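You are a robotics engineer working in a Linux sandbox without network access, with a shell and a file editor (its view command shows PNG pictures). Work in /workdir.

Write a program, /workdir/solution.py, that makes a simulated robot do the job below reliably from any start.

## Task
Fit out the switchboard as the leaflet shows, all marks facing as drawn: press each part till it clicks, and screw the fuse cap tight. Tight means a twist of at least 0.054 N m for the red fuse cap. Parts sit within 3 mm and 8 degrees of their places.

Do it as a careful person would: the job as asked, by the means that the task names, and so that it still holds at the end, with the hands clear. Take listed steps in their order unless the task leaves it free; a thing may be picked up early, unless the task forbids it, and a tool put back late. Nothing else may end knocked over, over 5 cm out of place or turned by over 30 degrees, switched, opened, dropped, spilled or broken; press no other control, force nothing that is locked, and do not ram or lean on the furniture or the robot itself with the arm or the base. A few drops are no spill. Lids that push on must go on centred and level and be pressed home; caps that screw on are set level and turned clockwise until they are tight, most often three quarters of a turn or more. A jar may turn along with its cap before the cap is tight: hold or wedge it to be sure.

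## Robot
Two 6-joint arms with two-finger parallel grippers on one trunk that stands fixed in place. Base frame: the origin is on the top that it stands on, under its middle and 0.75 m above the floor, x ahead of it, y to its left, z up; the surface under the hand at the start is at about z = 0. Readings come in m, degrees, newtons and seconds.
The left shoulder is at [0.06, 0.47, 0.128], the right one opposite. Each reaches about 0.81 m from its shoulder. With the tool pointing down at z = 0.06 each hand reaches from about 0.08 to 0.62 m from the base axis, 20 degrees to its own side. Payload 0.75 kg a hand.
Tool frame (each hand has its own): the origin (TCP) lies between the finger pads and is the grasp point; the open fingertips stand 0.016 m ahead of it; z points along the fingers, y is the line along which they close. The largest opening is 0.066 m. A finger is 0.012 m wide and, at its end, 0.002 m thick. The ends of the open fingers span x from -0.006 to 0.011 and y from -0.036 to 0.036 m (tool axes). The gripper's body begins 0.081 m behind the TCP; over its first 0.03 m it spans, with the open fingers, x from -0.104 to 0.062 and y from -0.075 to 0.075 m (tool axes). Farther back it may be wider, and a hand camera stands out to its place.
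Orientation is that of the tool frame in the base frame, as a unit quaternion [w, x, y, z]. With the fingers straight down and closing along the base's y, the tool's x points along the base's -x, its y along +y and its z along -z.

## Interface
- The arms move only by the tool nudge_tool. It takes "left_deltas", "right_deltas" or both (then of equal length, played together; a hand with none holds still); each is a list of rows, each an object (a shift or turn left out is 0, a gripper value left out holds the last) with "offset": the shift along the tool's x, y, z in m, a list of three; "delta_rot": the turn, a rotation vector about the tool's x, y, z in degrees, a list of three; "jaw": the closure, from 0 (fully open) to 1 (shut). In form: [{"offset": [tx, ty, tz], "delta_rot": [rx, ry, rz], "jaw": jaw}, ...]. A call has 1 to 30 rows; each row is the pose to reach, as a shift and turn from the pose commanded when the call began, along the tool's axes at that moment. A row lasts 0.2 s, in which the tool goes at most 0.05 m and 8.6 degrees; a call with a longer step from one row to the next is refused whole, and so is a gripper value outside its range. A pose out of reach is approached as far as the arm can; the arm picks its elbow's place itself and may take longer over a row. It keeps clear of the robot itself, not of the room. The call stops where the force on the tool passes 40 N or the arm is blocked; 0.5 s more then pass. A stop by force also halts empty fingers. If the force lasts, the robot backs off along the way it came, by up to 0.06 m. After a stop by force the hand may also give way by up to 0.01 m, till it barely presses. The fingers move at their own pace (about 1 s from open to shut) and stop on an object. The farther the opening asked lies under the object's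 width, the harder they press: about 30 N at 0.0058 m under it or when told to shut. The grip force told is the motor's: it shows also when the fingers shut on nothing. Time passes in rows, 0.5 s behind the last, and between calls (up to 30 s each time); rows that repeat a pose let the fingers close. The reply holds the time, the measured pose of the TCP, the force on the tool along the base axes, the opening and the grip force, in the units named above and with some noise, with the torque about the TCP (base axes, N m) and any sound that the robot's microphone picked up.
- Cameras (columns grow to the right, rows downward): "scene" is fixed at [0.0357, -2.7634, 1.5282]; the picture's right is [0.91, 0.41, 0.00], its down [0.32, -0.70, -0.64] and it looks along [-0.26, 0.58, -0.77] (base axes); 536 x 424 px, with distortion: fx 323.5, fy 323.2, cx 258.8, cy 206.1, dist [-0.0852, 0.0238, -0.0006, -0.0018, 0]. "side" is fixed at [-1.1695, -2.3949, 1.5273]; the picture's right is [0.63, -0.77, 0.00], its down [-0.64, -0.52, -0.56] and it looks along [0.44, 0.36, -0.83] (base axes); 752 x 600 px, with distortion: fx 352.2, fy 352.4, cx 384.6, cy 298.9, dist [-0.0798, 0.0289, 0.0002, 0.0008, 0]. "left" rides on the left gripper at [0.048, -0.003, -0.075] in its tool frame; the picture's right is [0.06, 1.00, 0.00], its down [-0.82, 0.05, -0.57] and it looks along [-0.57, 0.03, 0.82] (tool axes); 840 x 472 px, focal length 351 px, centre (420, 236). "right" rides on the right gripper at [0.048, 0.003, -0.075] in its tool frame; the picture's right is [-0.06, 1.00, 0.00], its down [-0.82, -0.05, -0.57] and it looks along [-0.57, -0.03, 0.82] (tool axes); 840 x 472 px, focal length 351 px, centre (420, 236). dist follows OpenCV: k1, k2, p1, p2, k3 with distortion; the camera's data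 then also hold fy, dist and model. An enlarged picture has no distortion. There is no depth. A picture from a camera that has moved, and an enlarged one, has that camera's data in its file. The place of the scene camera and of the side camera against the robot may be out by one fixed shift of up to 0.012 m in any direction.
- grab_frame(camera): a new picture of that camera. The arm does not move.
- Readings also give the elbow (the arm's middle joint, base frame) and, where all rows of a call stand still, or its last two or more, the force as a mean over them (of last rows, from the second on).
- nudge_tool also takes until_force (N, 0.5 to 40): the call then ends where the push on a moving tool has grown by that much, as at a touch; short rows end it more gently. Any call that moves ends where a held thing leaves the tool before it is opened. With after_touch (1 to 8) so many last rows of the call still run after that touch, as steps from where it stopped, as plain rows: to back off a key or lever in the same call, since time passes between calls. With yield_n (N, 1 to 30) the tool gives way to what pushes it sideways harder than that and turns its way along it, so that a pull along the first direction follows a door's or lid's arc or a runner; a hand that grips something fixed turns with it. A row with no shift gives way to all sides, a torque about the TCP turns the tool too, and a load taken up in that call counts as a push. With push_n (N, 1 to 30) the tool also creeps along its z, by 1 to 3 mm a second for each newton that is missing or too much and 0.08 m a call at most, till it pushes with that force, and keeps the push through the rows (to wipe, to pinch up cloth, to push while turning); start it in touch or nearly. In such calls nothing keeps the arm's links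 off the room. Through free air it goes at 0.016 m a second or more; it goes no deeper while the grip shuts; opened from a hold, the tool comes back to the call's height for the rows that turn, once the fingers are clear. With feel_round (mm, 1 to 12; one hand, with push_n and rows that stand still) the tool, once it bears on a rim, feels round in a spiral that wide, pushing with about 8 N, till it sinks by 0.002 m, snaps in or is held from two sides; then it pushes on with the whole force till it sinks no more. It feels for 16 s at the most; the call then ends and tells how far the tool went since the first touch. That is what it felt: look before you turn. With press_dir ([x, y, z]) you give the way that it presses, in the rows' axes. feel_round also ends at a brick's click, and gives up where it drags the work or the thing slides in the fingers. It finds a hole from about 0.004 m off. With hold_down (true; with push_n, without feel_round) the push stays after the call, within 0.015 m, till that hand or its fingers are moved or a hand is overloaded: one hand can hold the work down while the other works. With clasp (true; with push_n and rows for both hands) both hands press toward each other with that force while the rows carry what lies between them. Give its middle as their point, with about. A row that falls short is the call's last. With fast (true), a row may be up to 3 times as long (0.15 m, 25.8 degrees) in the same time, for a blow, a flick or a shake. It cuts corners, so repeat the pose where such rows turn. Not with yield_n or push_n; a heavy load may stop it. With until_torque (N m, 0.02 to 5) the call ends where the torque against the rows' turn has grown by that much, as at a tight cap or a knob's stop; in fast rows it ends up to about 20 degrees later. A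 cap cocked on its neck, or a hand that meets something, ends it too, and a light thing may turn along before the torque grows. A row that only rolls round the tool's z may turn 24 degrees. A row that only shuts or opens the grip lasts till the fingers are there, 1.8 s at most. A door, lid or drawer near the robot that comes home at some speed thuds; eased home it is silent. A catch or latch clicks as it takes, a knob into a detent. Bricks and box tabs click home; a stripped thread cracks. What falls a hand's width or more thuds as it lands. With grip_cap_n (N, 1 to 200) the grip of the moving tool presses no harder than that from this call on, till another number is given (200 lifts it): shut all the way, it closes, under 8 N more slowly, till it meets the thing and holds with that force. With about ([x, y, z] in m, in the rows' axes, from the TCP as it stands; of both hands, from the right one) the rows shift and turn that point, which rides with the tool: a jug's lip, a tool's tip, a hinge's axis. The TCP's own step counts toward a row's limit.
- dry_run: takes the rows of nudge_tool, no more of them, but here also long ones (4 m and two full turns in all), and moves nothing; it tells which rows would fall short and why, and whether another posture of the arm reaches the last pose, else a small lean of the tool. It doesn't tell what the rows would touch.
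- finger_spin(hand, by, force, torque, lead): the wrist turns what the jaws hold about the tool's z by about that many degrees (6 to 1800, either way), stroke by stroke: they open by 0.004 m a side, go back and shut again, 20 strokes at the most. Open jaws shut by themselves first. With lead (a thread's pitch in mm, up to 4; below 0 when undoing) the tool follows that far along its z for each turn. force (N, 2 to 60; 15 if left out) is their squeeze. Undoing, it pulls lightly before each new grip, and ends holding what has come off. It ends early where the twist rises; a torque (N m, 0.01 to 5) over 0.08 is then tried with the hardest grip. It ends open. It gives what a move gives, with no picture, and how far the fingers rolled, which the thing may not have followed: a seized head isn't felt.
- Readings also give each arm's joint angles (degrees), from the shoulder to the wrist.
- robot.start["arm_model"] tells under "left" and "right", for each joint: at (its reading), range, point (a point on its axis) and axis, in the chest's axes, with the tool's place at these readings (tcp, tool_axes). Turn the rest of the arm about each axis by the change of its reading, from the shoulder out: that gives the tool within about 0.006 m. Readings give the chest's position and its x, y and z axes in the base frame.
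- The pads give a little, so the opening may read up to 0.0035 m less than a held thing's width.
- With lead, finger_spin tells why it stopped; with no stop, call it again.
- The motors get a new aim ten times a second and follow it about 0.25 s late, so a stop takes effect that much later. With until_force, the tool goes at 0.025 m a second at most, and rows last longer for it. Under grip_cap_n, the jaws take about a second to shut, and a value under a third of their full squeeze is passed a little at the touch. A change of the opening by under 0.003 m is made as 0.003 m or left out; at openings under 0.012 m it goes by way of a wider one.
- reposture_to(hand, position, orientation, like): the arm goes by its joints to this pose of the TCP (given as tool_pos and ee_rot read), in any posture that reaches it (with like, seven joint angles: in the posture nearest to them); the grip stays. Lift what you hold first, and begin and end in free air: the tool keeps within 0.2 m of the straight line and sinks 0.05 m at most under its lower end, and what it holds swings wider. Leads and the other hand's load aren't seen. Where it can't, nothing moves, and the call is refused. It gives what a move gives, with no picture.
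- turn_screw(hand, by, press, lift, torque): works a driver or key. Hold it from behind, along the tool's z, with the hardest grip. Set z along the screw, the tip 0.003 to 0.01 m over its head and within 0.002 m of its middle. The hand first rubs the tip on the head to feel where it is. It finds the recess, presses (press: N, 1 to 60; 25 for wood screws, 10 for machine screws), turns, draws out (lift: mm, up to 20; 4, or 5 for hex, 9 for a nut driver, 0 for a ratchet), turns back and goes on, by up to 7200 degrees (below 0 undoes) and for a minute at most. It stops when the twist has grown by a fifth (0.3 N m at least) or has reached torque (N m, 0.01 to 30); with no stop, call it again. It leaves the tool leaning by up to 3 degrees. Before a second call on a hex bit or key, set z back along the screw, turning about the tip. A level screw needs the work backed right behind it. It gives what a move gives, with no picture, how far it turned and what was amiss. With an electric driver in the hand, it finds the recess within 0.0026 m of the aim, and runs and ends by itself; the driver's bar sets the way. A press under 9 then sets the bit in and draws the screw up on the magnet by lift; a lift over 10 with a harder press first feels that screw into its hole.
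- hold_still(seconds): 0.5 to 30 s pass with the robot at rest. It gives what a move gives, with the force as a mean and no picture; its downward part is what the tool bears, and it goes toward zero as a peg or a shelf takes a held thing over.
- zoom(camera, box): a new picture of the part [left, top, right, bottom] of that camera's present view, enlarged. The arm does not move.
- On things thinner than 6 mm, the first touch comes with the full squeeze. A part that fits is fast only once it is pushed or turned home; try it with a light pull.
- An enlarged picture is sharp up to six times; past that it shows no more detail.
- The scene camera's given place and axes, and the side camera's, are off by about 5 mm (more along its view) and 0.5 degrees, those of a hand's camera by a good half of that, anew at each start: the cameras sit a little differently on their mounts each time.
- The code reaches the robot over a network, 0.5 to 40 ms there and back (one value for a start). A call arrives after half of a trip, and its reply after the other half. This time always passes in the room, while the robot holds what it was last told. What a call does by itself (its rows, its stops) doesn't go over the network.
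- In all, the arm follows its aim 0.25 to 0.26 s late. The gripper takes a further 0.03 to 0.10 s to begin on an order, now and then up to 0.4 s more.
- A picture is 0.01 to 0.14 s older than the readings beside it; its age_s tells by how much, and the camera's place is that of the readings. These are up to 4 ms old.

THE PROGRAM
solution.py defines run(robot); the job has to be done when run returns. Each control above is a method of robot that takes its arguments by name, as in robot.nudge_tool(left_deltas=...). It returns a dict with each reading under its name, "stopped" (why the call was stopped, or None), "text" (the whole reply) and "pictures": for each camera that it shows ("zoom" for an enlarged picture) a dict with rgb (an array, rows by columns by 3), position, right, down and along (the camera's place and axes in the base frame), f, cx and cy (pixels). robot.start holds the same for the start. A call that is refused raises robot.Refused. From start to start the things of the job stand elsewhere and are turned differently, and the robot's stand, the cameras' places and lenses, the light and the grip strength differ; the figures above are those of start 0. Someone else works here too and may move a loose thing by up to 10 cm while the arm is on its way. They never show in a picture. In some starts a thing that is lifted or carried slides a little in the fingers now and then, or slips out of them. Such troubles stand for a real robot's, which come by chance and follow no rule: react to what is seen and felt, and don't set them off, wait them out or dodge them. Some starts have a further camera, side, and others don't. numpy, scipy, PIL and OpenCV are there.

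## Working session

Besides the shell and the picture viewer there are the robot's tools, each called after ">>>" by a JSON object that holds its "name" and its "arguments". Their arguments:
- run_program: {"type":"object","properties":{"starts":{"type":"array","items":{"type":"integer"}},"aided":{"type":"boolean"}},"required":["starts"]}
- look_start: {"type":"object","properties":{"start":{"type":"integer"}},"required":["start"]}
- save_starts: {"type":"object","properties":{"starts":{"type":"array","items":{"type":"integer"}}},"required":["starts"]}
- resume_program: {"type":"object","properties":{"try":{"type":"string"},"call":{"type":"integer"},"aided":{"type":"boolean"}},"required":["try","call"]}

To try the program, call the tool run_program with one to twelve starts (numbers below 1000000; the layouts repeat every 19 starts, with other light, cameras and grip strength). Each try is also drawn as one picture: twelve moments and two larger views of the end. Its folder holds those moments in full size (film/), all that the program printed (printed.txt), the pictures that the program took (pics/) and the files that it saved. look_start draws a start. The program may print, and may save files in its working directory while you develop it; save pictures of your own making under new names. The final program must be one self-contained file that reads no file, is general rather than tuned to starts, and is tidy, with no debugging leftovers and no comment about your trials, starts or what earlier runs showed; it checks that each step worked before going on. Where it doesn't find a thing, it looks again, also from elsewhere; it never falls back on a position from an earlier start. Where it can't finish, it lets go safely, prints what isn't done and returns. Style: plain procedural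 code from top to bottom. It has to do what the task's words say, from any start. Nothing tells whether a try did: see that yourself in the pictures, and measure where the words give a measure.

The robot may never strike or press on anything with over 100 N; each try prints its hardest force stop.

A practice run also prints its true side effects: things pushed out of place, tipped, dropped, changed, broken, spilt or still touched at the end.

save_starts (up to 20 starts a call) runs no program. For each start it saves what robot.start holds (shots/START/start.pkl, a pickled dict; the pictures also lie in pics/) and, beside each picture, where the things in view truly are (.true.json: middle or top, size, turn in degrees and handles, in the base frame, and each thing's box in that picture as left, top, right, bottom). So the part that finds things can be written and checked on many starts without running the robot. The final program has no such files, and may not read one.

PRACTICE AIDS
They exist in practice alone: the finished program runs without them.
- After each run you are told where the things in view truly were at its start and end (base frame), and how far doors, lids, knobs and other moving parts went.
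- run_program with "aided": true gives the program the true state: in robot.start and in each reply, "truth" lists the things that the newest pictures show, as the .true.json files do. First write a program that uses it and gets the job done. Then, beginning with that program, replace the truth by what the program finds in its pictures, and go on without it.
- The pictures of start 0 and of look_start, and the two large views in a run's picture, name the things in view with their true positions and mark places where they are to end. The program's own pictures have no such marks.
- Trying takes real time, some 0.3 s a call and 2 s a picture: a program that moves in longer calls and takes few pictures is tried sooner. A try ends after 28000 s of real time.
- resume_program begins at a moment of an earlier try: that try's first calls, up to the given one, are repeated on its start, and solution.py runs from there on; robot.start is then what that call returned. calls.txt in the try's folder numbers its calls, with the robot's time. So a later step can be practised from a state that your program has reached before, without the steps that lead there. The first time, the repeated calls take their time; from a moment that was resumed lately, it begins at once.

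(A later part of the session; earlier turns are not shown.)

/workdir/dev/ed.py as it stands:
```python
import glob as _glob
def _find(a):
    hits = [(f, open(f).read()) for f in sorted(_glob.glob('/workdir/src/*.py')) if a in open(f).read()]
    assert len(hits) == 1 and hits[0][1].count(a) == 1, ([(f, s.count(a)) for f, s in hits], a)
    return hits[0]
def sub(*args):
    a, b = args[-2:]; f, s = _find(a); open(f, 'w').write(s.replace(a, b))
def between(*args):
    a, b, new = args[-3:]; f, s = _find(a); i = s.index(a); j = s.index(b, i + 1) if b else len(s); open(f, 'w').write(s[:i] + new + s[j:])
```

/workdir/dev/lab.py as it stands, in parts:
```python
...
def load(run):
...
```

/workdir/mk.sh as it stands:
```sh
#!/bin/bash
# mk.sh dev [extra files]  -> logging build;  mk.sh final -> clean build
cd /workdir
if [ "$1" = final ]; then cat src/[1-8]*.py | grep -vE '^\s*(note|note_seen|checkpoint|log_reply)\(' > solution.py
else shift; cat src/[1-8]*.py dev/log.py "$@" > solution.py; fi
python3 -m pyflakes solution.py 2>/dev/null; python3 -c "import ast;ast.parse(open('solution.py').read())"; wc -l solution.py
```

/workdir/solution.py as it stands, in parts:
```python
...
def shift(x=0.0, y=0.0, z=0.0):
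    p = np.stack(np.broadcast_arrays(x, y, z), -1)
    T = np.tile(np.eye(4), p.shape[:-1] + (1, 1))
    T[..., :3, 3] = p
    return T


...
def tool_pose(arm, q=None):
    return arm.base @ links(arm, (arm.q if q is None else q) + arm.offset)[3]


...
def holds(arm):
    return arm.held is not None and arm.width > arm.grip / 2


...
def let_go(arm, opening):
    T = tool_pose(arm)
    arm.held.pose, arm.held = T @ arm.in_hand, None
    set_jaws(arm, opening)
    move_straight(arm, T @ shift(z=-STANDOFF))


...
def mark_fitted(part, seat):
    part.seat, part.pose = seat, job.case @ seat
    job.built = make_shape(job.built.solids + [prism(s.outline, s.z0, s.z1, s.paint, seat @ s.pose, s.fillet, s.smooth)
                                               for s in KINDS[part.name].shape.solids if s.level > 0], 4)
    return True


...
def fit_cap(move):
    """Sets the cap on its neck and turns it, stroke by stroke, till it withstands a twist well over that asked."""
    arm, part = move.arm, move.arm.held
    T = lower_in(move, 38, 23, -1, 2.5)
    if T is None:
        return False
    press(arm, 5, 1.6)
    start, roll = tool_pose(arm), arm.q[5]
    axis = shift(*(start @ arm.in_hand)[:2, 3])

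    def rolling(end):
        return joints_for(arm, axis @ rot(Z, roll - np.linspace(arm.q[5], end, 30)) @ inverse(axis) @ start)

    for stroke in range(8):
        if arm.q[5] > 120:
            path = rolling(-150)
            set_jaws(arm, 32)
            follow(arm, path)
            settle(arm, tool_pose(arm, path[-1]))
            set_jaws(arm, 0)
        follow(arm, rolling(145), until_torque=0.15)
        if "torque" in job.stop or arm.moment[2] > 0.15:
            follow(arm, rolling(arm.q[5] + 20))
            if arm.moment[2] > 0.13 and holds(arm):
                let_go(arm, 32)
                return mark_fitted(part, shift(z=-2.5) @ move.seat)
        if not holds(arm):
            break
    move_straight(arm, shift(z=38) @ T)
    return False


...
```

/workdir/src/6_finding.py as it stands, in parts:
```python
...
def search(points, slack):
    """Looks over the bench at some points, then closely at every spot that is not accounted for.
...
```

```bash
cd /workdir && python3 - <<'EOF'
import pickle,numpy as np
np.set_printoptions(precision=3,suppress=True)
def calls(s):
    L=pickle.load(open(f'runs/030_start{s}/log.pkl','rb')); return [e for e in L if e[0] in('act','view')]
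for s,a,b,h in((147,697,702,'left'),(148,719,725,'right')):
    C=calls(s); print('==',s)
    for i in range(a,b):
        e=C[i-1]
        if e[0]=='act': print(i,e[1],e[3].get('heard'),np.array(e[3][h+'_tool_pos']),e[3][h+'_ft_force'],e[3][h+'_gripper_width'])
for s,a,b in((147,797,805),(151,889,897),(153,934,951)):
    C=calls(s); print('==',s)
    for i in range(a,b):
        e=C[i-1]
        if e[0]=='act': print(i,e[1],len(e[2].get('left_deltas',[])),str(e[3]['stopped'])[:18],e[3].get('heard'),'q6',e[3]['left_joint angles'][-1],'mz',e[3]['left_moment'][2],e[3]['left_gripper_width'])
EOF
grep -h -E " turned | twist " runs/030_start147/notes.txt runs/030_start151/notes.txt runs/030_start153/notes.txt | cut -c1-120
```

```text
== 147
697 nudge_tool None [0.296 0.039 0.081] [-1.4, 1.0, -1.0] 0.0439
698 nudge_tool snap [0.295 0.04  0.074] [2.6, -5.4, 21.1] 0.0441
699 reposture_to pop [0.295 0.04  0.074] [0.5, 0.4, 2.6] 0.0441
700 nudge_tool snap [0.296 0.041 0.074] [-0.3, 1.3, 0.3] 0.0529
701 nudge_tool None [0.294 0.047 0.117] [1.9, -3.4, 0.4] 0.0529
== 148
719 nudge_tool None [ 0.29  -0.05   0.074] [2.4, 1.5, 15.2] 0.0439
720 reposture_to None [ 0.291 -0.05   0.075] [-0.6, 1.6, 2.4] 0.0439
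721 nudge_tool snap [ 0.291 -0.049  0.073] [2.4, -3.2, 30.1] 0.0442
722 reposture_to pop [ 0.291 -0.05   0.073] [-0.1, -1.5, 4.3] 0.0439
723 nudge_tool snap [ 0.293 -0.049  0.074] [1.4, 0.7, 1.6] 0.0529
724 nudge_tool None [ 0.289 -0.043  0.115] [0.1, 1.6, -0.8] 0.0529
== 147
797 nudge_tool 3 None None q6 151.3 mz -0.04 0.0323
798 nudge_tool 1 None None q6 151.3 mz -0.01 0.0185
799 nudge_tool 30 None None q6 -52.7 mz 0.11 0.0185
800 nudge_tool 16 stopped in row 12  None q6 -130.9 mz -0.11 0.0187
801 reposture_to 0 None None q6 -130.8 mz -0.11 0.0187
802 nudge_tool 7 None None q6 -148.5 mz 0.15 0.0185
803 nudge_tool 1 None None q6 -148.5 mz 0.03 0.0323
804 nudge_tool 7 None None q6 -148.5 mz -0.03 0.0323
== 151
889 nudge_tool 3 None None q6 149.3 mz -0.02 0.0323
890 nudge_tool 1 None None q6 149.3 mz -0.01 0.0179
891 nudge_tool 30 None None q6 -57.5 mz 0.07 0.0179
892 nudge_tool 15 stopped in row 11  None q6 -128.3 mz -0.14 0.0182
893 reposture_to 0 None None q6 -128.2 mz -0.04 0.0182
894 nudge_tool 7 None None q6 -146.8 mz 0.19 0.0182
895 nudge_tool 1 None None q6 -147.0 mz 0.0 0.0322
896 nudge_tool 7 None None q6 -147.0 mz -0.03 0.0322
== 153
934 nudge_tool 1 None None q6 146.7 mz -0.05 0.0184
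935 nudge_tool 30 None None q6 -55.9 mz 0.1 0.0184
936 nudge_tool 15 stopped in row 12  None q6 -131.3 mz -0.13 0.0186
937 reposture_to 0 None None q6 -131.2 mz -0.08 0.0186
938 nudge_tool 7 None None q6 -147.8 mz 0.13 0.0182
939 nudge_tool 1 None None q6 -147.9 mz 0.08 0.0322
940 nudge_tool 30 None None q6 54.3 mz -0.07 0.0322
941 nudge_tool 16 None None q6 146.6 mz -0.01 0.0322
942 nudge_tool 3 None None q6 146.6 mz 0.01 0.0322
943 nudge_tool 3 None None q6 146.6 mz 0.04 0.0322
944 nudge_tool 3 None None q6 146.6 mz -0.06 0.0322
945 nudge_tool 3 None None q6 146.6 mz -0.01 0.0322
946 nudge_tool 1 None None q6 146.6 mz -0.07 0.0186
947 nudge_tool 30 stopped in row 3 ( None q6 142.6 mz -0.17 0.0186
948 reposture_to 0 None None q6 142.8 mz -0.06 0.0186
949 nudge_tool 7 None None q6 118.4 mz 0.4 0.0182
950 nudge_tool 1 None None q6 117.8 mz 0.11 0.0322
785 1487 turned 142.50  [-5.  9.  9.] [ 0.7 -2.  -0.8] 18.50 97.33
793 1515 turned 142.82  [-1.  3.  9.] [ 2.1 -3.  -0.5] 18.50 96.55
800 1541 turned 130.91 stopped in row 12 (l [-10.   8. -11.] [-0.3  0.7  0. ] 18.70 97.16
802 1544 twist 148.40 [ 3.  5. 15.] [ 1.1 -0.6  0.1] 18.50
870 1710 turned 143.12  [9. 4. 1.] [-0.2  0.3  1.2] 18.40 94.20
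879 1735 turned 143.07  [ 5. -1.  7.] [ 1.6 -2.3  0.6] 18.20 92.81
892 1768 turned 128.26 stopped in row 11 (l [-12.  -1. -14.] [-0.7  0.8  0.3] 18.20 93.22
894 1771 twist 146.88 [ 4.  0. 19.] [ 1.  -3.1  0. ] 18.20
919 1718 turned 141.10  [13. -7.  5.] [ 0.3 -0.5 -0.7] 18.20 96.10
929 1745 turned 141.11  [ -6. -11.   5.] [ 0.9 -1.   1. ] 18.40 95.07
936 1768 turned 131.26 stopped in row 12 (l [ -5.   3. -13.] [ 0.5  1.1 -0.3] 18.60 95.13
938 1771 twist 147.80 [-10.  -3.  13.] [-0.3 -1.7  0.2] 18.20
947 1788 turned -142.68 stopped in row 3 (le [ 18.  18. -17.] [ 1.7 -2.1  3.2] 18.60 96.47
949 1791 twist -118.50 [-9. -6. 40.] [-1.4  1.9 -0.4] 18.20
```

```bash
cd /workdir && python3 - <<'EOF'
import glob,re,numpy as np
tw=[];free=[];tot=[]
for f in sorted(glob.glob('runs/0[23][02460]_start1*/notes.txt')):
    t=[];fr=[]
    for l in open(f):
        m=re.search(r' (twist|turned) (\S+) (.*?)\[([^\]]*)\]',l)
        if m:
            z=float(m[4].split()[2])
            if m[1]=='twist': t.append(z)
            elif 'stopped' not in m[3]: fr.append(z)
    if t: tw.append(t); free+=fr
print(len(tw),sorted(t[0] for t in tw)); print([t for t in tw if len(t)>1]); print(sorted(free)[-25:],len(free))
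EOF
```

```text
43 [13.0, 13.0, 15.0, 15.0, 15.0, 16.0, 16.0, 17.0, 18.0, 19.0, 20.0, 20.0, 21.0, 22.0, 23.0, 23.0, 23.0, 24.0, 25.0, 25.0, 25.0, 25.0, 25.0, 26.0, 26.0, 26.0, 27.0, 27.0, 28.0, 28.0, 28.0, 28.0, 28.0, 29.0, 29.0, 31.0, 31.0, 32.0, 33.0, 33.0, 33.0, 36.0, 40.0]
[[13.0, 28.0], [13.0, 40.0]]
[10.0, 11.0, 11.0, 11.0, 11.0, 12.0, 12.0, 12.0, 12.0, 14.0, 15.0, 15.0, 16.0, 16.0, 17.0, 17.0, 18.0, 18.0, 18.0, 19.0, 25.0, 25.0, 25.0, 27.0, 28.0] 107
```

```bash
cd /workdir && python3 - <<'EOF'
exec(open('dev/ed.py').read())
sub('''    start, roll = tool_pose(arm), arm.q[5]
''','''    start, roll, wanted = tool_pose(arm), arm.q[5], 0.2
''')
sub('''            if arm.moment[2] > 0.13 and holds(arm):
                let_go(arm, 32)
                return mark_fitted(part, shift(z=-2.5) @ move.seat)
''','''            if arm.moment[2] > wanted and holds(arm):
                let_go(arm, 32)
                return mark_fitted(part, shift(z=-2.5) @ move.seat)
            wanted = 0.13  # the wrist's friction can mimic a weaker twist, so it counts only when it comes again
''')
EOF
./mk.sh final; awk 'length>120{print FILENAME": "FNR}' solution.py; sed -n '/^def fit_cap/,/^# ----/p' solution.py; rm -rf src_031; cp -r src src_031; cp solution.py dev/final_031.py; md5sum solution.py
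```

```text
1864 solution.py
def fit_cap(move):
    """Sets the cap on its neck and turns it, stroke by stroke, till it withstands a twist well over that asked."""
    arm, part = move.arm, move.arm.held
    T = lower_in(move, 38, 23, -1, 2.5)
    if T is None:
        return False
    press(arm, 5, 1.6)
    start, roll, wanted = tool_pose(arm), arm.q[5], 0.2
    axis = shift(*(start @ arm.in_hand)[:2, 3])

    def rolling(end):
        return joints_for(arm, axis @ rot(Z, roll - np.linspace(arm.q[5], end, 30)) @ inverse(axis) @ start)

    for stroke in range(8):
        if arm.q[5] > 120:
            path = rolling(-150)
            set_jaws(arm, 32)
            follow(arm, path)
            settle(arm, tool_pose(arm, path[-1]))
            set_jaws(arm, 0)
        follow(arm, rolling(145), until_torque=0.15)
        if "torque" in job.stop or arm.moment[2] > 0.15:
            follow(arm, rolling(arm.q[5] + 20))
            if arm.moment[2] > wanted and holds(arm):
                let_go(arm, 32)
                return mark_fitted(part, shift(z=-2.5) @ move.seat)
            wanted = 0.13  # the wrist's friction can mimic a weaker twist, so it counts only when it comes again
        if not holds(arm):
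            break
    move_straight(arm, shift(z=38) @ T)
    return False


# ---------------------------------------------------------------- the job
21d128882fbe7b35e6c0ba10a0a60276  solution.py
```

>>> {"name": "run_program", "arguments": {"starts": [156,157,158,159,160,161,162,163,164,165,166,167]}}

```text
start 156: the program ran to its end; ended at 2021 s after 975 calls; force stops 0; side effects: none; picture: runs/031_start156/film.png
truly, at the start (base frame, m): white switch middle [0.498, -0.311, 0.023], turned -173.0 degrees; white switch middle [0.312, -0.157, 0.023], turned -147.0 degrees; white switch middle [0.278, -0.346, 0.023], turned -94.0 degrees; white switch middle [0.184, -0.102, 0.015], turned 168.0 degrees; white switch middle [0.48, 0.016, 0.023], turned -12.0 degrees; white switch middle [0.37, -0.218, 0.023], turned -6.0 degrees; fan regulator middle [0.454, 0.135, 0.032], turned 170.0 degrees; orange pilot lamp middle [0.306, -0.427, 0.023], turned -64.0 degrees; black fuse holder middle [0.448, -0.391, 0.023], turned 6.0 degrees; grey blank middle [0.241, -0.207, 0.023], turned 2.0 degrees; green bell push middle [0.543, -0.398, 0.016], turned 16.0 degrees; blue charging port middle [0.232, -0.281, 0.023], turned 38.0 degrees; red switch middle [0.381, -0.145, 0.023], turned 160.0 degrees; three-pin outlet middle [0.465, -0.052, 0.027], turned -79.0 degrees; gold cover frame middle [0.394, 0.295, 0.03], turned -90.0 degrees; red fuse cap middle [0.283, 0.378, 0.022], turned 176.0 degrees
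truly, at the end (base frame, m): ceramic fuse link middle [0.296, 0.067, 0.072], turned -104.0 degrees; white switch middle [0.374, 0.021, 0.055], turned -90.0 degrees; white switch middle [0.373, 0.066, 0.055], turned -90.0 degrees; white switch middle [0.373, -0.002, 0.056], turned -90.0 degrees; white switch middle [0.373, -0.024, 0.055], turned -90.0 degrees; white switch middle [0.374, 0.089, 0.056], turned -90.0 degrees; white switch middle [0.374, 0.044, 0.056], turned -90.0 degrees; fan regulator middle [0.373, -0.058, 0.058], turned -90.0 degrees; orange pilot lamp middle [0.295, 0.089, 0.054], turned -90.0 degrees; black fuse holder middle [0.295, 0.066, 0.057], turned -92.0 degrees; grey blank middle [0.295, 0.044, 0.054], turned -90.0 degrees; green bell push middle [0.295, 0.021, 0.055], turned 90.0 degrees; blue charging port middle [0.295, -0.001, 0.054], turned -90.0 degrees; red switch middle [0.295, -0.024, 0.056], turned -90.0 degrees; three-pin outlet middle [0.295, -0.058, 0.053], turned -91.0 degrees; gold cover frame middle [0.334, 0.01, 0.06], turned -90.0 degrees
All parts are fitted and the fuse cap is tight.

start 157: the program ran to its end; ended at 1646 s after 823 calls; force stops 0; side effects: none; picture: runs/031_start157/film.png
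truly, at the start (base frame, m): white switch middle [0.206, 0.062, 0.023], turned -81.0 degrees; white switch middle [0.254, -0.343, 0.016], turned -89.0 degrees; white switch middle [0.486, -0.209, 0.023], turned -52.0 degrees; white switch middle [0.207, -0.11, 0.022], turned -179.0 degrees; white switch middle [0.459, -0.079, 0.023], turned -21.0 degrees; white switch middle [0.425, -0.191, 0.023], turned 165.0 degrees; fan regulator middle [0.479, 0.16, 0.032], turned -88.0 degrees; orange pilot lamp middle [0.331, -0.323, 0.023], turned -161.0 degrees; black fuse holder middle [0.274, -0.266, 0.023], turned -117.0 degrees; grey blank middle [0.209, -0.228, 0.023], turned 37.0 degrees; green bell push middle [0.28, -0.157, 0.023], turned -106.0 degrees; blue charging port middle [0.497, -0.138, 0.023], turned 117.0 degrees; red switch middle [0.375, -0.111, 0.023], turned -37.0 degrees; three-pin outlet middle [0.463, 0.08, 0.027], turned 72.0 degrees; gold cover frame middle [0.394, 0.395, 0.03], turned -90.0 degrees; red fuse cap middle [0.169, 0.304, 0.01], turned -118.0 degrees
truly, at the end (base frame, m): white switch middle [0.373, 0.188, 0.056], turned -90.0 degrees; white switch middle [0.373, 0.075, 0.056], turned -90.0 degrees; white switch middle [0.373, 0.098, 0.056], turned -90.0 degrees; white switch middle [0.373, 0.166, 0.056], turned -90.0 degrees; white switch middle [0.373, 0.143, 0.056], turned -90.0 degrees; white switch middle [0.373, 0.121, 0.056], turned -90.0 degrees; fan regulator middle [0.373, 0.041, 0.058], turned -90.0 degrees; orange pilot lamp middle [0.295, 0.188, 0.054], turned 90.0 degrees; black fuse holder middle [0.295, 0.166, 0.057], turned 88.0 degrees; grey blank middle [0.295, 0.143, 0.054], turned -90.0 degrees; green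 bell push middle [0.295, 0.121, 0.055], turned -90.0 degrees; blue charging port middle [0.295, 0.098, 0.054], turned -90.0 degrees; red switch middle [0.295, 0.075, 0.056], turned -90.0 degrees; three-pin outlet middle [0.295, 0.041, 0.053], turned -90.0 degrees; gold cover frame middle [0.334, 0.109, 0.06], turned 90.0 degrees; red fuse cap middle [0.295, 0.166, 0.08], turned -4.0 degrees
All parts are fitted and the fuse cap is tight.

start 158: the program ran to its end; ended at 1820 s after 920 calls; force stops 0; side effects: none; picture: runs/031_start158/film.png
truly, at the start (base frame, m): white switch middle [0.183, -0.037, 0.017], turned -178.0 degrees; white switch middle [0.186, -0.121, 0.016], turned 167.0 degrees; white switch middle [0.502, -0.223, 0.023], turned 37.0 degrees; white switch middle [0.408, -0.125, 0.023], turned -82.0 degrees; white switch middle [0.473, -0.093, 0.023], turned 14.0 degrees; white switch middle [0.298, -0.134, 0.023], turned -80.0 degrees; fan regulator middle [0.467, 0.133, 0.032], turned -22.0 degrees; orange pilot lamp middle [0.509, -0.298, 0.023], turned -145.0 degrees; black fuse holder middle [0.343, -0.258, 0.023], turned 27.0 degrees; grey blank middle [0.275, -0.321, 0.023], turned -23.0 degrees; green bell push middle [0.27, -0.049, 0.023], turned -155.0 degrees; blue charging port middle [0.437, -0.314, 0.023], turned -15.0 degrees; red switch middle [0.335, -0.058, 0.023], turned 8.0 degrees; three-pin outlet middle [0.46, 0.029, 0.027], turned 55.0 degrees; gold cover frame middle [0.394, 0.395, 0.03], turned -90.0 degrees; red fuse cap middle [0.191, 0.313, 0.01], turned -87.0 degrees
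truly, at the end (base frame, m): white switch middle [0.374, 0.188, 0.056], turned -90.0 degrees; white switch middle [0.374, 0.075, 0.056], turned -90.0 degrees; white switch middle [0.374, 0.098, 0.055], turned -90.0 degrees; white switch middle [0.374, 0.143, 0.055], turned -90.0 degrees; white switch middle [0.374, 0.166, 0.055], turned -90.0 degrees; white switch middle [0.374, 0.121, 0.055], turned -90.0 degrees; fan regulator middle [0.374, 0.041, 0.058], turned -90.0 degrees; orange pilot lamp middle [0.296, 0.188, 0.054], turned -90.0 degrees; black fuse holder middle [0.296, 0.166, 0.057], turned 88.0 degrees; grey blank middle [0.296, 0.143, 0.054], turned 90.0 degrees; green bell push middle [0.296, 0.121, 0.055], turned -90.0 degrees; blue charging port middle [0.296, 0.098, 0.054], turned -90.0 degrees; red switch middle [0.296, 0.075, 0.056], turned -90.0 degrees; three-pin outlet middle [0.296, 0.041, 0.053], turned -90.0 degrees; gold cover frame middle [0.335, 0.109, 0.06], turned -90.0 degrees; red fuse cap middle [0.296, 0.166, 0.08], turned -31.0 degrees
All parts are fitted and the fuse cap is tight.

start 159: the program ran to its end; ended at 1764 s after 879 calls; force stops 0; side effects: none; picture: runs/031_start159/film.png
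truly, at the start (base frame, m): white switch middle [0.219, -0.121, 0.023], turned -30.0 degrees; white switch middle [0.315, -0.28, 0.023], turned 24.0 degrees; white switch middle [0.212, -0.252, 0.023], turned 145.0 degrees; white switch middle [0.287, -0.356, 0.023], turned 88.0 degrees; white switch middle [0.461, -0.163, 0.023], turned -17.0 degrees; white switch middle [0.229, -0.356, 0.023], turned -82.0 degrees; fan regulator middle [0.459, 0.134, 0.032], turned 112.0 degrees; black fuse holder middle [0.402, -0.358, 0.023], turned -116.0 degrees; grey blank middle [0.471, -0.41, 0.023], turned 33.0 degrees; green bell push middle [0.271, -0.41, 0.023], turned -163.0 degrees; blue charging port middle [0.473, -0.262, 0.023], turned -172.0 degrees; red switch middle [0.345, -0.206, 0.023], turned -172.0 degrees; three-pin outlet middle [0.479, -0.04, 0.027], turned -3.0 degrees; gold cover frame middle [0.394, 0.295, 0.03], turned -90.0 degrees; red fuse cap middle [0.272, 0.378, 0.022], turned -16.0 degrees; blue regulator knob middle [0.21, 0.324, 0.02], turned 96.0 degrees
truly, at the end (base frame, m): ceramic fuse link middle [0.296, 0.067, 0.073], turned -105.0 degrees; white switch middle [0.374, 0.089, 0.055], turned -90.0 degrees; white switch middle [0.374, 0.021, 0.056], turned -90.0 degrees; white switch middle [0.373, 0.044, 0.056], turned -90.0 degrees; white switch middle [0.374, -0.024, 0.056], turned -90.0 degrees; white switch middle [0.374, 0.067, 0.056], turned -90.0 degrees; white switch middle [0.374, -0.001, 0.056], turned -90.0 degrees; fan regulator middle [0.374, -0.058, 0.058], turned -90.0 degrees; orange pilot lamp middle [0.295, 0.089, 0.054], turned -90.0 degrees; black fuse holder middle [0.296, 0.067, 0.057], turned -92.0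 degrees; grey blank middle [0.296, 0.044, 0.054], turned -90.0 degrees; green bell push middle [0.296, 0.021, 0.055], turned 90.0 degrees; blue charging port middle [0.296, -0.001, 0.054], turned -90.0 degrees; red switch middle [0.296, -0.024, 0.056], turned -90.0 degrees; three-pin outlet middle [0.296, -0.058, 0.053], turned -90.0 degrees; gold cover frame middle [0.335, 0.01, 0.06], turned -90.0 degrees
All parts are fitted and the fuse cap is tight.

start 160: the program ran to its end; ended at 2014 s after 990 calls; force stops 0; side effects: none; picture: runs/031_start160/film.png
truly, at the start (base frame, m): ceramic fuse link middle [0.264, 0.235, 0.028], turned -90.0 degrees; white switch middle [0.24, -0.399, 0.016], turned -68.0 degrees; white switch middle [0.17, -0.238, 0.015], turned 169.0 degrees; white switch middle [0.503, -0.293, 0.023], turned 120.0 degrees; white switch middle [0.421, -0.282, 0.023], turned 111.0 degrees; white switch middle [0.454, -0.076, 0.023], turned -28.0 degrees; white switch middle [0.332, -0.232, 0.023], turned 108.0 degrees; fan regulator middle [0.462, 0.156, 0.032], turned -59.0 degrees; orange pilot lamp middle [0.331, -0.318, 0.023], turned 38.0 degrees; black fuse holder middle [0.526, -0.349, 0.015], turned 0.0 degrees; grey blank middle [0.408, -0.185, 0.023], turned 97.0 degrees; green bell push middle [0.218, -0.319, 0.023], turned -120.0 degrees; blue charging port middle [0.479, -0.207, 0.023], turned -68.0 degrees; red switch middle [0.354, -0.095, 0.023], turned 77.0 degrees; three-pin outlet middle [0.479, 0.01, 0.027], turned -3.0 degrees; gold cover frame middle [0.394, 0.345, 0.03], turned -90.0 degrees
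truly, at the end (base frame, m): white switch middle [0.374, 0.048, 0.056], turned -90.0 degrees; white switch middle [0.374, 0.025, 0.056], turned -90.0 degrees; white switch middle [0.374, 0.07, 0.055], turned -90.0 degrees; white switch middle [0.374, 0.093, 0.055], turned -90.0 degrees; white switch middle [0.374, 0.138, 0.055], turned -90.0 degrees; white switch middle [0.374, 0.116, 0.055], turned -90.0 degrees; fan regulator middle [0.374, -0.009, 0.058], turned -90.0 degrees; orange pilot lamp middle [0.296, 0.138, 0.053], turned -90.0 degrees; black fuse holder middle [0.296, 0.116, 0.058], turned 89.0 degrees; grey blank middle [0.296, 0.093, 0.054], turned -90.0 degrees; green bell push middle [0.296, 0.07, 0.055], turned -90.0 degrees; blue charging port middle [0.296, 0.048, 0.054], turned -90.0 degrees; red switch middle [0.296, 0.025, 0.056], turned -90.0 degrees; three-pin outlet middle [0.296, -0.009, 0.053], turned -90.0 degrees; gold cover frame middle [0.335, 0.059, 0.06], turned -90.0 degrees; red fuse cap middle [0.297, 0.116, 0.082], turned 7.0 degrees
All parts are fitted and the fuse cap is tight.

start 161: the program ran to its end; ended at 1729 s after 867 calls; force stops 0; side effects: none; picture: runs/031_start161/film.png
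truly, at the start (base frame, m): white switch middle [0.21, 0.212, 0.023], turned -131.0 degrees; white switch middle [0.211, -0.189, 0.023], turned -88.0 degrees; white switch middle [0.316, -0.14, 0.023], turned -122.0 degrees; white switch middle [0.527, -0.143, 0.018], turned -16.0 degrees; white switch middle [0.425, -0.077, 0.023], turned -93.0 degrees; white switch middle [0.492, -0.344, 0.016], turned -91.0 degrees; fan regulator middle [0.466, 0.241, 0.032], turned -178.0 degrees; orange pilot lamp middle [0.243, -0.284, 0.023], turned 151.0 degrees; black fuse holder middle [0.518, -0.285, 0.021], turned 0.0 degrees; grey blank middle [0.279, -0.05, 0.023], turned -2.0 degrees; green bell push middle [0.381, -0.353, 0.011], turned -85.0 degrees; blue charging port middle [0.439, -0.14, 0.027], turned -89.0 degrees; red switch middle [0.359, -0.08, 0.029], turned 89.0 degrees; three-pin outlet middle [0.451, 0.099, 0.027], turned -83.0 degrees; gold cover frame middle [0.394, 0.395, 0.03], turned -90.0 degrees; blue regulator knob middle [0.267, 0.352, 0.02], turned -114.0 degrees
truly, at the end (base frame, m): white switch middle [0.373, 0.189, 0.056], turned -90.0 degrees; white switch middle [0.373, 0.144, 0.056], turned -90.0 degrees; white switch middle [0.373, 0.166, 0.056], turned -90.0 degrees; white switch middle [0.373, 0.098, 0.056], turned -90.0 degrees; white switch middle [0.373, 0.121, 0.056], turned -90.0 degrees; white switch middle [0.373, 0.076, 0.056], turned -90.0 degrees; fan regulator middle [0.373, 0.042, 0.058], turned -90.0 degrees; orange pilot lamp middle [0.295, 0.189, 0.054], turned -90.0 degrees; black fuse holder middle [0.295, 0.166, 0.057], turned -92.0 degrees; grey blank middle [0.295, 0.144, 0.054], turned -90.0 degrees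; green bell push middle [0.295, 0.121, 0.055], turned -90.0 degrees; blue charging port middle [0.295, 0.098, 0.054], turned 90.0 degrees; red switch middle [0.295, 0.076, 0.056], turned -90.0 degrees; three-pin outlet middle [0.295, 0.042, 0.053], turned -90.0 degrees; gold cover frame middle [0.334, 0.11, 0.06], turned -90.0 degrees; red fuse cap middle [0.295, 0.166, 0.08], turned -129.0 degrees
All parts are fitted and the fuse cap is tight.

start 162: the program ran to its end; ended at 1701 s after 856 calls; force stops 0; side effects: none; picture: runs/031_start162/film.png
truly, at the start (base frame, m): white switch middle [0.501, -0.341, 0.023], turned -131.0 degrees; white switch middle [0.528, -0.406, 0.018], turned 0.0 degrees; white switch middle [0.184, -0.294, 0.011], turned -179.0 degrees; white switch middle [0.281, -0.233, 0.023], turned -61.0 degrees; white switch middle [0.488, -0.163, 0.023], turned 6.0 degrees; white switch middle [0.265, -0.34, 0.023], turned -29.0 degrees; fan regulator middle [0.461, 0.04, 0.032], turned -42.0 degrees; orange pilot lamp middle [0.187, -0.089, 0.017], turned -164.0 degrees; black fuse holder middle [0.341, -0.406, 0.023], turned 141.0 degrees; grey blank middle [0.455, -0.41, 0.023], turned 20.0 degrees; green bell push middle [0.192, -0.373, 0.019], turned 165.0 degrees; blue charging port middle [0.421, -0.238, 0.023], turned 24.0 degrees; red switch middle [0.359, -0.18, 0.029], turned 89.0 degrees; three-pin outlet middle [0.469, 0.133, 0.027], turned -55.0 degrees; gold cover frame middle [0.394, 0.295, 0.03], turned -90.0 degrees; red fuse cap middle [0.188, 0.169, 0.01], turned 148.0 degrees
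truly, at the end (base frame, m): ceramic fuse link middle [0.295, 0.066, 0.073], turned -96.0 degrees; white switch middle [0.373, -0.002, 0.055], turned -90.0 degrees; white switch middle [0.373, 0.043, 0.056], turned -90.0 degrees; white switch middle [0.373, 0.021, 0.056], turned -90.0 degrees; white switch middle [0.373, 0.066, 0.056], turned -90.0 degrees; white switch middle [0.373, 0.089, 0.056], turned -90.0 degrees; white switch middle [0.373, -0.024, 0.055], turned -90.0 degrees; fan regulator middle [0.373, -0.058, 0.058], turned -90.0 degrees; orange pilot lamp middle [0.295, 0.089, 0.054], turned -90.0 degrees; black fuse holder middle [0.295, 0.066, 0.057], turned -92.0 degrees; grey blank middle [0.295, 0.044, 0.054], turned -90.0 degrees; green bell push middle [0.295, 0.021, 0.055], turned -91.0 degrees; blue charging port middle [0.295, -0.002, 0.054], turned 90.0 degrees; red switch middle [0.295, -0.024, 0.056], turned -90.0 degrees; three-pin outlet middle [0.295, -0.058, 0.053], turned -90.0 degrees; gold cover frame middle [0.334, 0.01, 0.06], turned 90.0 degrees
All parts are fitted and the fuse cap is tight.

start 163: the program ran to its end; ended at 1957 s after 947 calls; force stops 0; side effects: none; picture: runs/031_start163/film.png
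truly, at the start (base frame, m): ceramic fuse link middle [0.264, 0.285, 0.028], turned -90.0 degrees; white switch middle [0.223, -0.102, 0.023], turned -86.0 degrees; white switch middle [0.236, -0.19, 0.023], turned -144.0 degrees; white switch middle [0.531, -0.136, 0.018], turned 16.0 degrees; white switch middle [0.348, -0.277, 0.023], turned 86.0 degrees; white switch middle [0.486, -0.016, 0.023], turned -98.0 degrees; white switch middle [0.354, -0.361, 0.015], turned -70.0 degrees; fan regulator middle [0.47, 0.169, 0.032], turned -170.0 degrees; black fuse holder middle [0.496, -0.251, 0.023], turned 1.0 degrees; grey blank middle [0.288, -0.287, 0.023], turned -36.0 degrees; green bell push middle [0.427, -0.362, 0.016], turned -109.0 degrees; blue charging port middle [0.317, -0.172, 0.023], turned -132.0 degrees; red switch middle [0.388, -0.089, 0.023], turned -144.0 degrees; three-pin outlet middle [0.465, 0.079, 0.027], turned -82.0 degrees; gold cover frame middle [0.394, 0.395, 0.03], turned -90.0 degrees; blue regulator knob middle [0.205, 0.197, 0.02], turned -38.0 degrees
truly, at the end (base frame, m): white switch middle [0.373, 0.144, 0.056], turned -90.0 degrees; white switch middle [0.373, 0.099, 0.056], turned -90.0 degrees; white switch middle [0.373, 0.121, 0.056], turned -90.0 degrees; white switch middle [0.373, 0.076, 0.056], turned -90.0 degrees; fan regulator middle [0.373, 0.042, 0.058], turned -90.0 degrees; three-pin outlet middle [0.295, 0.042, 0.053], turned -90.0 degrees; gold cover frame middle [0.334, 0.11, 0.06], turned -90.0 degrees; blue regulator knob middle [0.373, 0.042, 0.076], turned -86.0 degrees
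truly, parts that move: mailer right inner wall turns from 90 (shut) to 0 (open) degrees: -0 at the start, -0 to -0 on the way, -0 at the end
All parts are fitted and the fuse cap is tight.

start 164: the program ran to its end; ended at 1806 s after 907 calls; force stops 0; side effects: none; picture: runs/031_start164/film.png
truly, at the start (base frame, m): white switch middle [0.339, -0.313, 0.023], turned 167.0 degrees; white switch middle [0.21, -0.343, 0.023], turned 27.0 degrees; white switch middle [0.384, -0.356, 0.023], turned -3.0 degrees; white switch middle [0.207, -0.137, 0.023], turned -124.0 degrees; white switch middle [0.426, -0.197, 0.023], turned -71.0 degrees; white switch middle [0.498, -0.421, 0.023], turned 151.0 degrees; fan regulator middle [0.466, 0.101, 0.032], turned 85.0 degrees; orange pilot lamp middle [0.506, -0.271, 0.023], turned 52.0 degrees; black fuse holder middle [0.252, -0.446, 0.018], turned -80.0 degrees; grey blank middle [0.333, -0.443, 0.017], turned -81.0 degrees; green bell push middle [0.206, -0.414, 0.023], turned 167.0 degrees; blue charging port middle [0.35, -0.245, 0.023], turned 33.0 degrees; red switch middle [0.359, -0.18, 0.029], turned 89.0 degrees; three-pin outlet middle [0.451, -0.138, 0.027], turned -4.0 degrees; gold cover frame middle [0.394, 0.295, 0.03], turned -90.0 degrees; red fuse cap middle [0.22, 0.214, 0.022], turned 148.0 degrees
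truly, at the end (base frame, m): ceramic fuse link middle [0.295, 0.067, 0.072], turned -112.0 degrees; white switch middle [0.373, 0.045, 0.055], turned -90.0 degrees; white switch middle [0.373, 0.022, 0.055], turned -90.0 degrees; white switch middle [0.373, -0.001, 0.055], turned -90.0 degrees; white switch middle [0.373, 0.067, 0.055], turned -90.0 degrees; white switch middle [0.373, 0.09, 0.056], turned -90.0 degrees; white switch middle [0.373, -0.023, 0.056], turned -90.0 degrees; fan regulator middle [0.373, -0.057, 0.058], turned -90.0 degrees; orange pilot lamp middle [0.295, 0.09, 0.054], turned -90.0 degrees; black fuse holder middle [0.295, 0.067, 0.057], turned 88.0 degrees; grey blank middle [0.295, 0.045, 0.054], turned 90.0 degrees; green bell push middle [0.295, 0.022, 0.055], turned 90.0 degrees; blue charging port middle [0.295, -0.001, 0.054], turned 90.0 degrees; red switch middle [0.295, -0.023, 0.056], turned -90.0 degrees; three-pin outlet middle [0.295, -0.057, 0.053], turned -90.0 degrees; gold cover frame middle [0.334, 0.011, 0.06], turned -90.0 degrees
All parts are fitted and the fuse cap is tight.

start 165: the program ran to its end; ended at 1657 s after 818 calls; force stops 0; side effects: none; picture: runs/031_start165/film.png
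truly, at the start (base frame, m): ceramic fuse link middle [0.264, 0.235, 0.028], turned -90.0 degrees; white switch middle [0.214, 0.084, 0.023], turned -43.0 degrees; white switch middle [0.347, -0.332, 0.023], turned -116.0 degrees; white switch middle [0.261, -0.36, 0.023], turned 85.0 degrees; white switch middle [0.446, 0.155, 0.023], turned -165.0 degrees; white switch middle [0.489, -0.261, 0.023], turned -7.0 degrees; fan regulator middle [0.461, 0.05, 0.032], turned 60.0 degrees; orange pilot lamp middle [0.218, -0.185, 0.023], turned 139.0 degrees; black fuse holder middle [0.291, -0.09, 0.023], turned 111.0 degrees; grey blank middle [0.184, -0.352, 0.017], turned 123.0 degrees; green bell push middle [0.325, -0.244, 0.023], turned 23.0 degrees; blue charging port middle [0.25, -0.25, 0.023], turned -68.0 degrees; red switch middle [0.359, -0.13, 0.029], turned 89.0 degrees; three-pin outlet middle [0.467, -0.062, 0.027], turned 0.0 degrees; gold cover frame middle [0.394, 0.345, 0.03], turned -90.0 degrees; red fuse cap middle [0.232, 0.263, 0.022], turned 54.0 degrees
truly, at the end (base frame, m): ceramic fuse link middle [0.295, 0.117, 0.073], turned -99.0 degrees; white switch middle [0.374, 0.139, 0.056], turned -90.0 degrees; white switch middle [0.374, 0.048, 0.056], turned -90.0 degrees; white switch middle [0.373, 0.026, 0.056], turned -90.0 degrees; white switch middle [0.374, 0.116, 0.056], turned -90.0 degrees; white switch middle [0.373, 0.071, 0.056], turned -90.0 degrees; fan regulator middle [0.373, -0.008, 0.058], turned -90.0 degrees; orange pilot lamp middle [0.296, 0.139, 0.054], turned -90.0 degrees; black fuse holder middle [0.296, 0.116, 0.057], turned 88.0 degrees; grey blank middle [0.296, 0.094, 0.054], turned 90.0 degrees; green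 bell push middle [0.295, 0.071, 0.055], turned -90.0 degrees; blue charging port middle [0.296, 0.048, 0.054], turned -90.0 degrees; red switch middle [0.296, 0.026, 0.056], turned -90.0 degrees; three-pin outlet middle [0.295, -0.008, 0.053], turned -90.0 degrees; gold cover frame middle [0.334, 0.06, 0.06], turned -90.0 degrees; red fuse cap middle [0.296, 0.116, 0.081], turned 179.0 degrees
All parts are fitted and the fuse cap is tight.

start 166: the program ran to its end; ended at 1646 s after 831 calls; force stops 0; side effects: none; picture: runs/031_start166/film.png
truly, at the start (base frame, m): ceramic fuse link middle [0.264, 0.285, 0.028], turned -90.0 degrees; white switch middle [0.189, 0.173, 0.016], turned 174.0 degrees; white switch middle [0.274, -0.077, 0.023], turned 23.0 degrees; white switch middle [0.527, -0.29, 0.019], turned -15.0 degrees; white switch middle [0.328, -0.348, 0.011], turned 88.0 degrees; white switch middle [0.421, -0.104, 0.023], turned -166.0 degrees; white switch middle [0.273, -0.185, 0.023], turned 135.0 degrees; fan regulator middle [0.479, 0.16, 0.032], turned -88.0 degrees; black fuse holder middle [0.527, -0.155, 0.019], turned 15.0 degrees; grey blank middle [0.528, -0.224, 0.015], turned 0.0 degrees; green bell push middle [0.232, -0.259, 0.023], turned -166.0 degrees; blue charging port middle [0.41, -0.314, 0.023], turned 40.0 degrees; red switch middle [0.359, -0.08, 0.029], turned 89.0 degrees; three-pin outlet middle [0.479, 0.06, 0.027], turned -3.0 degrees; gold cover frame middle [0.394, 0.395, 0.03], turned -90.0 degrees; blue regulator knob middle [0.205, 0.232, 0.02], turned 159.0 degrees
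truly, at the end (base frame, m): white switch middle [0.373, 0.166, 0.055], turned -90.0 degrees; white switch middle [0.374, 0.076, 0.056], turned -90.0 degrees; white switch middle [0.374, 0.098, 0.056], turned -90.0 degrees; white switch middle [0.374, 0.121, 0.056], turned -90.0 degrees; white switch middle [0.374, 0.144, 0.056], turned -90.0 degrees; fan regulator middle [0.373, 0.042, 0.058], turned -90.0 degrees; orange pilot lamp middle [0.296, 0.189, 0.053], turned 90.0 degrees; red switch middle [0.296, 0.076, 0.055], turned -90.0 degrees; three-pin outlet middle [0.295, 0.042, 0.053], turned -90.0 degrees; gold cover frame middle [0.334, 0.11, 0.06], turned -90.0 degrees; blue regulator knob middle [0.373, 0.042, 0.076], turned -89.0 degrees; new armature middle [0.219, -0.61, 0.078], turned -90.0 degrees; wooden armature block middle [0.219, -0.61, 0.012], turned -90.0 degrees
All parts are fitted and the fuse cap is tight.

start 167: the program ran to its end; ended at 1845 s after 924 calls; force stops 0; side effects: none; picture: runs/031_start167/film.png
truly, at the start (base frame, m): ceramic fuse link middle [0.264, 0.185, 0.028], turned -90.0 degrees; white switch middle [0.303, -0.253, 0.023], turned -159.0 degrees; white switch middle [0.382, -0.429, 0.023], turned -26.0 degrees; white switch middle [0.407, -0.231, 0.023], turned -174.0 degrees; white switch middle [0.479, -0.285, 0.023], turned 99.0 degrees; white switch middle [0.488, -0.189, 0.023], turned -29.0 degrees; white switch middle [0.247, -0.235, 0.023], turned 17.0 degrees; fan regulator middle [0.48, 0.078, 0.032], turned -91.0 degrees; orange pilot lamp middle [0.22, -0.025, 0.023], turned 173.0 degrees; black fuse holder middle [0.408, -0.367, 0.023], turned 70.0 degrees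; grey blank middle [0.482, -0.445, 0.017], turned -90.0 degrees; green bell push middle [0.187, -0.33, 0.011], turned 0.0 degrees; blue charging port middle [0.269, -0.415, 0.023], turned -33.0 degrees; red switch middle [0.359, -0.18, 0.029], turned 89.0 degrees; three-pin outlet middle [0.479, -0.04, 0.027], turned -3.0 degrees; gold cover frame middle [0.394, 0.295, 0.03], turned -90.0 degrees
truly, at the end (base frame, m): ceramic fuse link middle [0.295, 0.066, 0.073], turned -98.0 degrees; white switch middle [0.373, 0.021, 0.055], turned -90.0 degrees; white switch middle [0.374, -0.024, 0.056], turned -90.0 degrees; white switch middle [0.374, 0.066, 0.056], turned -90.0 degrees; white switch middle [0.374, -0.001, 0.056], turned -90.0 degrees; white switch middle [0.374, 0.089, 0.056], turned -90.0 degrees; white switch middle [0.374, 0.044, 0.056], turned -90.0 degrees; fan regulator middle [0.373, -0.058, 0.058], turned -90.0 degrees; orange pilot lamp middle [0.295, 0.089, 0.054], turned 90.0 degrees; black fuse holder middle [0.296, 0.066, 0.057], turned -92.0 degrees; grey blank middle [0.295, 0.044, 0.054], turned 90.0 degrees; green bell push middle [0.296, 0.021, 0.055], turned 90.0 degrees; blue charging port middle [0.296, -0.001, 0.054], turned 90.0 degrees; red switch middle [0.295, -0.024, 0.055], turned -90.0 degrees; three-pin outlet middle [0.295, -0.058, 0.053], turned -91.0 degrees; gold cover frame middle [0.334, 0.01, 0.06], turned -90.0 degrees
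All parts are fitted and the fuse cap is tight.
```

```bash
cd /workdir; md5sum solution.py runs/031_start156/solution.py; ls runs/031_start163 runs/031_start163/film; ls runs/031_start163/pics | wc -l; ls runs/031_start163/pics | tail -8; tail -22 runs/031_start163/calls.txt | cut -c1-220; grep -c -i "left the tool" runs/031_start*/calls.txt
```

```text
21d128882fbe7b35e6c0ba10a0a60276  solution.py
21d128882fbe7b35e6c0ba10a0a60276  runs/031_start156/solution.py
runs/031_start163:
calls.txt
film
film.png
pics
printed.txt
solution.py

runs/031_start163/film:
00_0s.png
01_53s.png
02_98s.png
03_192s.png
04_320s.png
05_451s.png
06_702s.png
07_913s.png
08_1123s.png
09_1385s.png
10_1622s.png
11_1957s.png
412
977_zoom.json
977_zoom.png
985_zoom.json
985_zoom.png
986_left.json
986_left.png
997_zoom.json
997_zoom.png
926 1924.5 s nudge_tool
927 1925.6 s nudge_tool
928 1926.8 s nudge_tool
929 1927.9 s nudge_tool
930 1929.0 s nudge_tool
931 1930.9 s nudge_tool
932 1931.8 s nudge_tool
933 1933.7 s nudge_tool
934 1933.8 s zoom
935 1935.7 s nudge_tool
936 1936.9 s nudge_tool
937 1938.0 s nudge_tool
938 1939.1 s nudge_tool
939 1940.2 s nudge_tool
940 1941.3 s nudge_tool
941 1942.4 s nudge_tool
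942 1944.5 s nudge_tool
943 1948.1 s nudge_tool
944 1948.9 s reposture_to
945 1950.8 s nudge_tool
946 1955.0 s nudge_tool
947 1956.5 s nudge_tool
runs/031_start156/calls.txt:0
runs/031_start157/calls.txt:0
runs/031_start158/calls.txt:0
runs/031_start159/calls.txt:0
runs/031_start160/calls.txt:0
runs/031_start161/calls.txt:0
runs/031_start162/calls.txt:0
runs/031_start163/calls.txt:0
runs/031_start164/calls.txt:0
runs/031_start165/calls.txt:0
runs/031_start166/calls.txt:0
runs/031_start167/calls.txt:0
```

```bash
cd /workdir && cat > dev/ends.py <<'EOF'
import sys, glob, cv2, numpy as np
ims=[]
for d in sorted(glob.glob(f'/workdir/runs/{sys.argv[1]}_start*')):
    fs=sorted(glob.glob(d+'/pics/*.png'),key=lambda f:int(f.split('/')[-1].split('_')[0]))
    wide=[f for f in fs if 'zoom' not in f][-1]
    for f,box in ((wide,None),(fs[-1],(184,656))):
        im=cv2.imread(f)
        im=cv2.resize(im[:,box[0]:box[1]],(220,220),interpolation=cv2.INTER_AREA) if box else cv2.resize(im,(392,220),interpolation=cv2.INTER_AREA)
        im=np.ascontiguousarray(im[::-1,::-1]); cv2.putText(im,d[-3:]+' '+f.split('/')[-1][:-4],(3,15),0,0.5,(0,255,255),2); ims.append(im)
cv2.imwrite('/workdir/v/a.jpg',np.vstack([np.hstack(ims[i:i+6]) for i in range(0,len(ims),6)]),[1,90])
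EOF
python3 dev/ends.py 031
```

```text
(no output)
```

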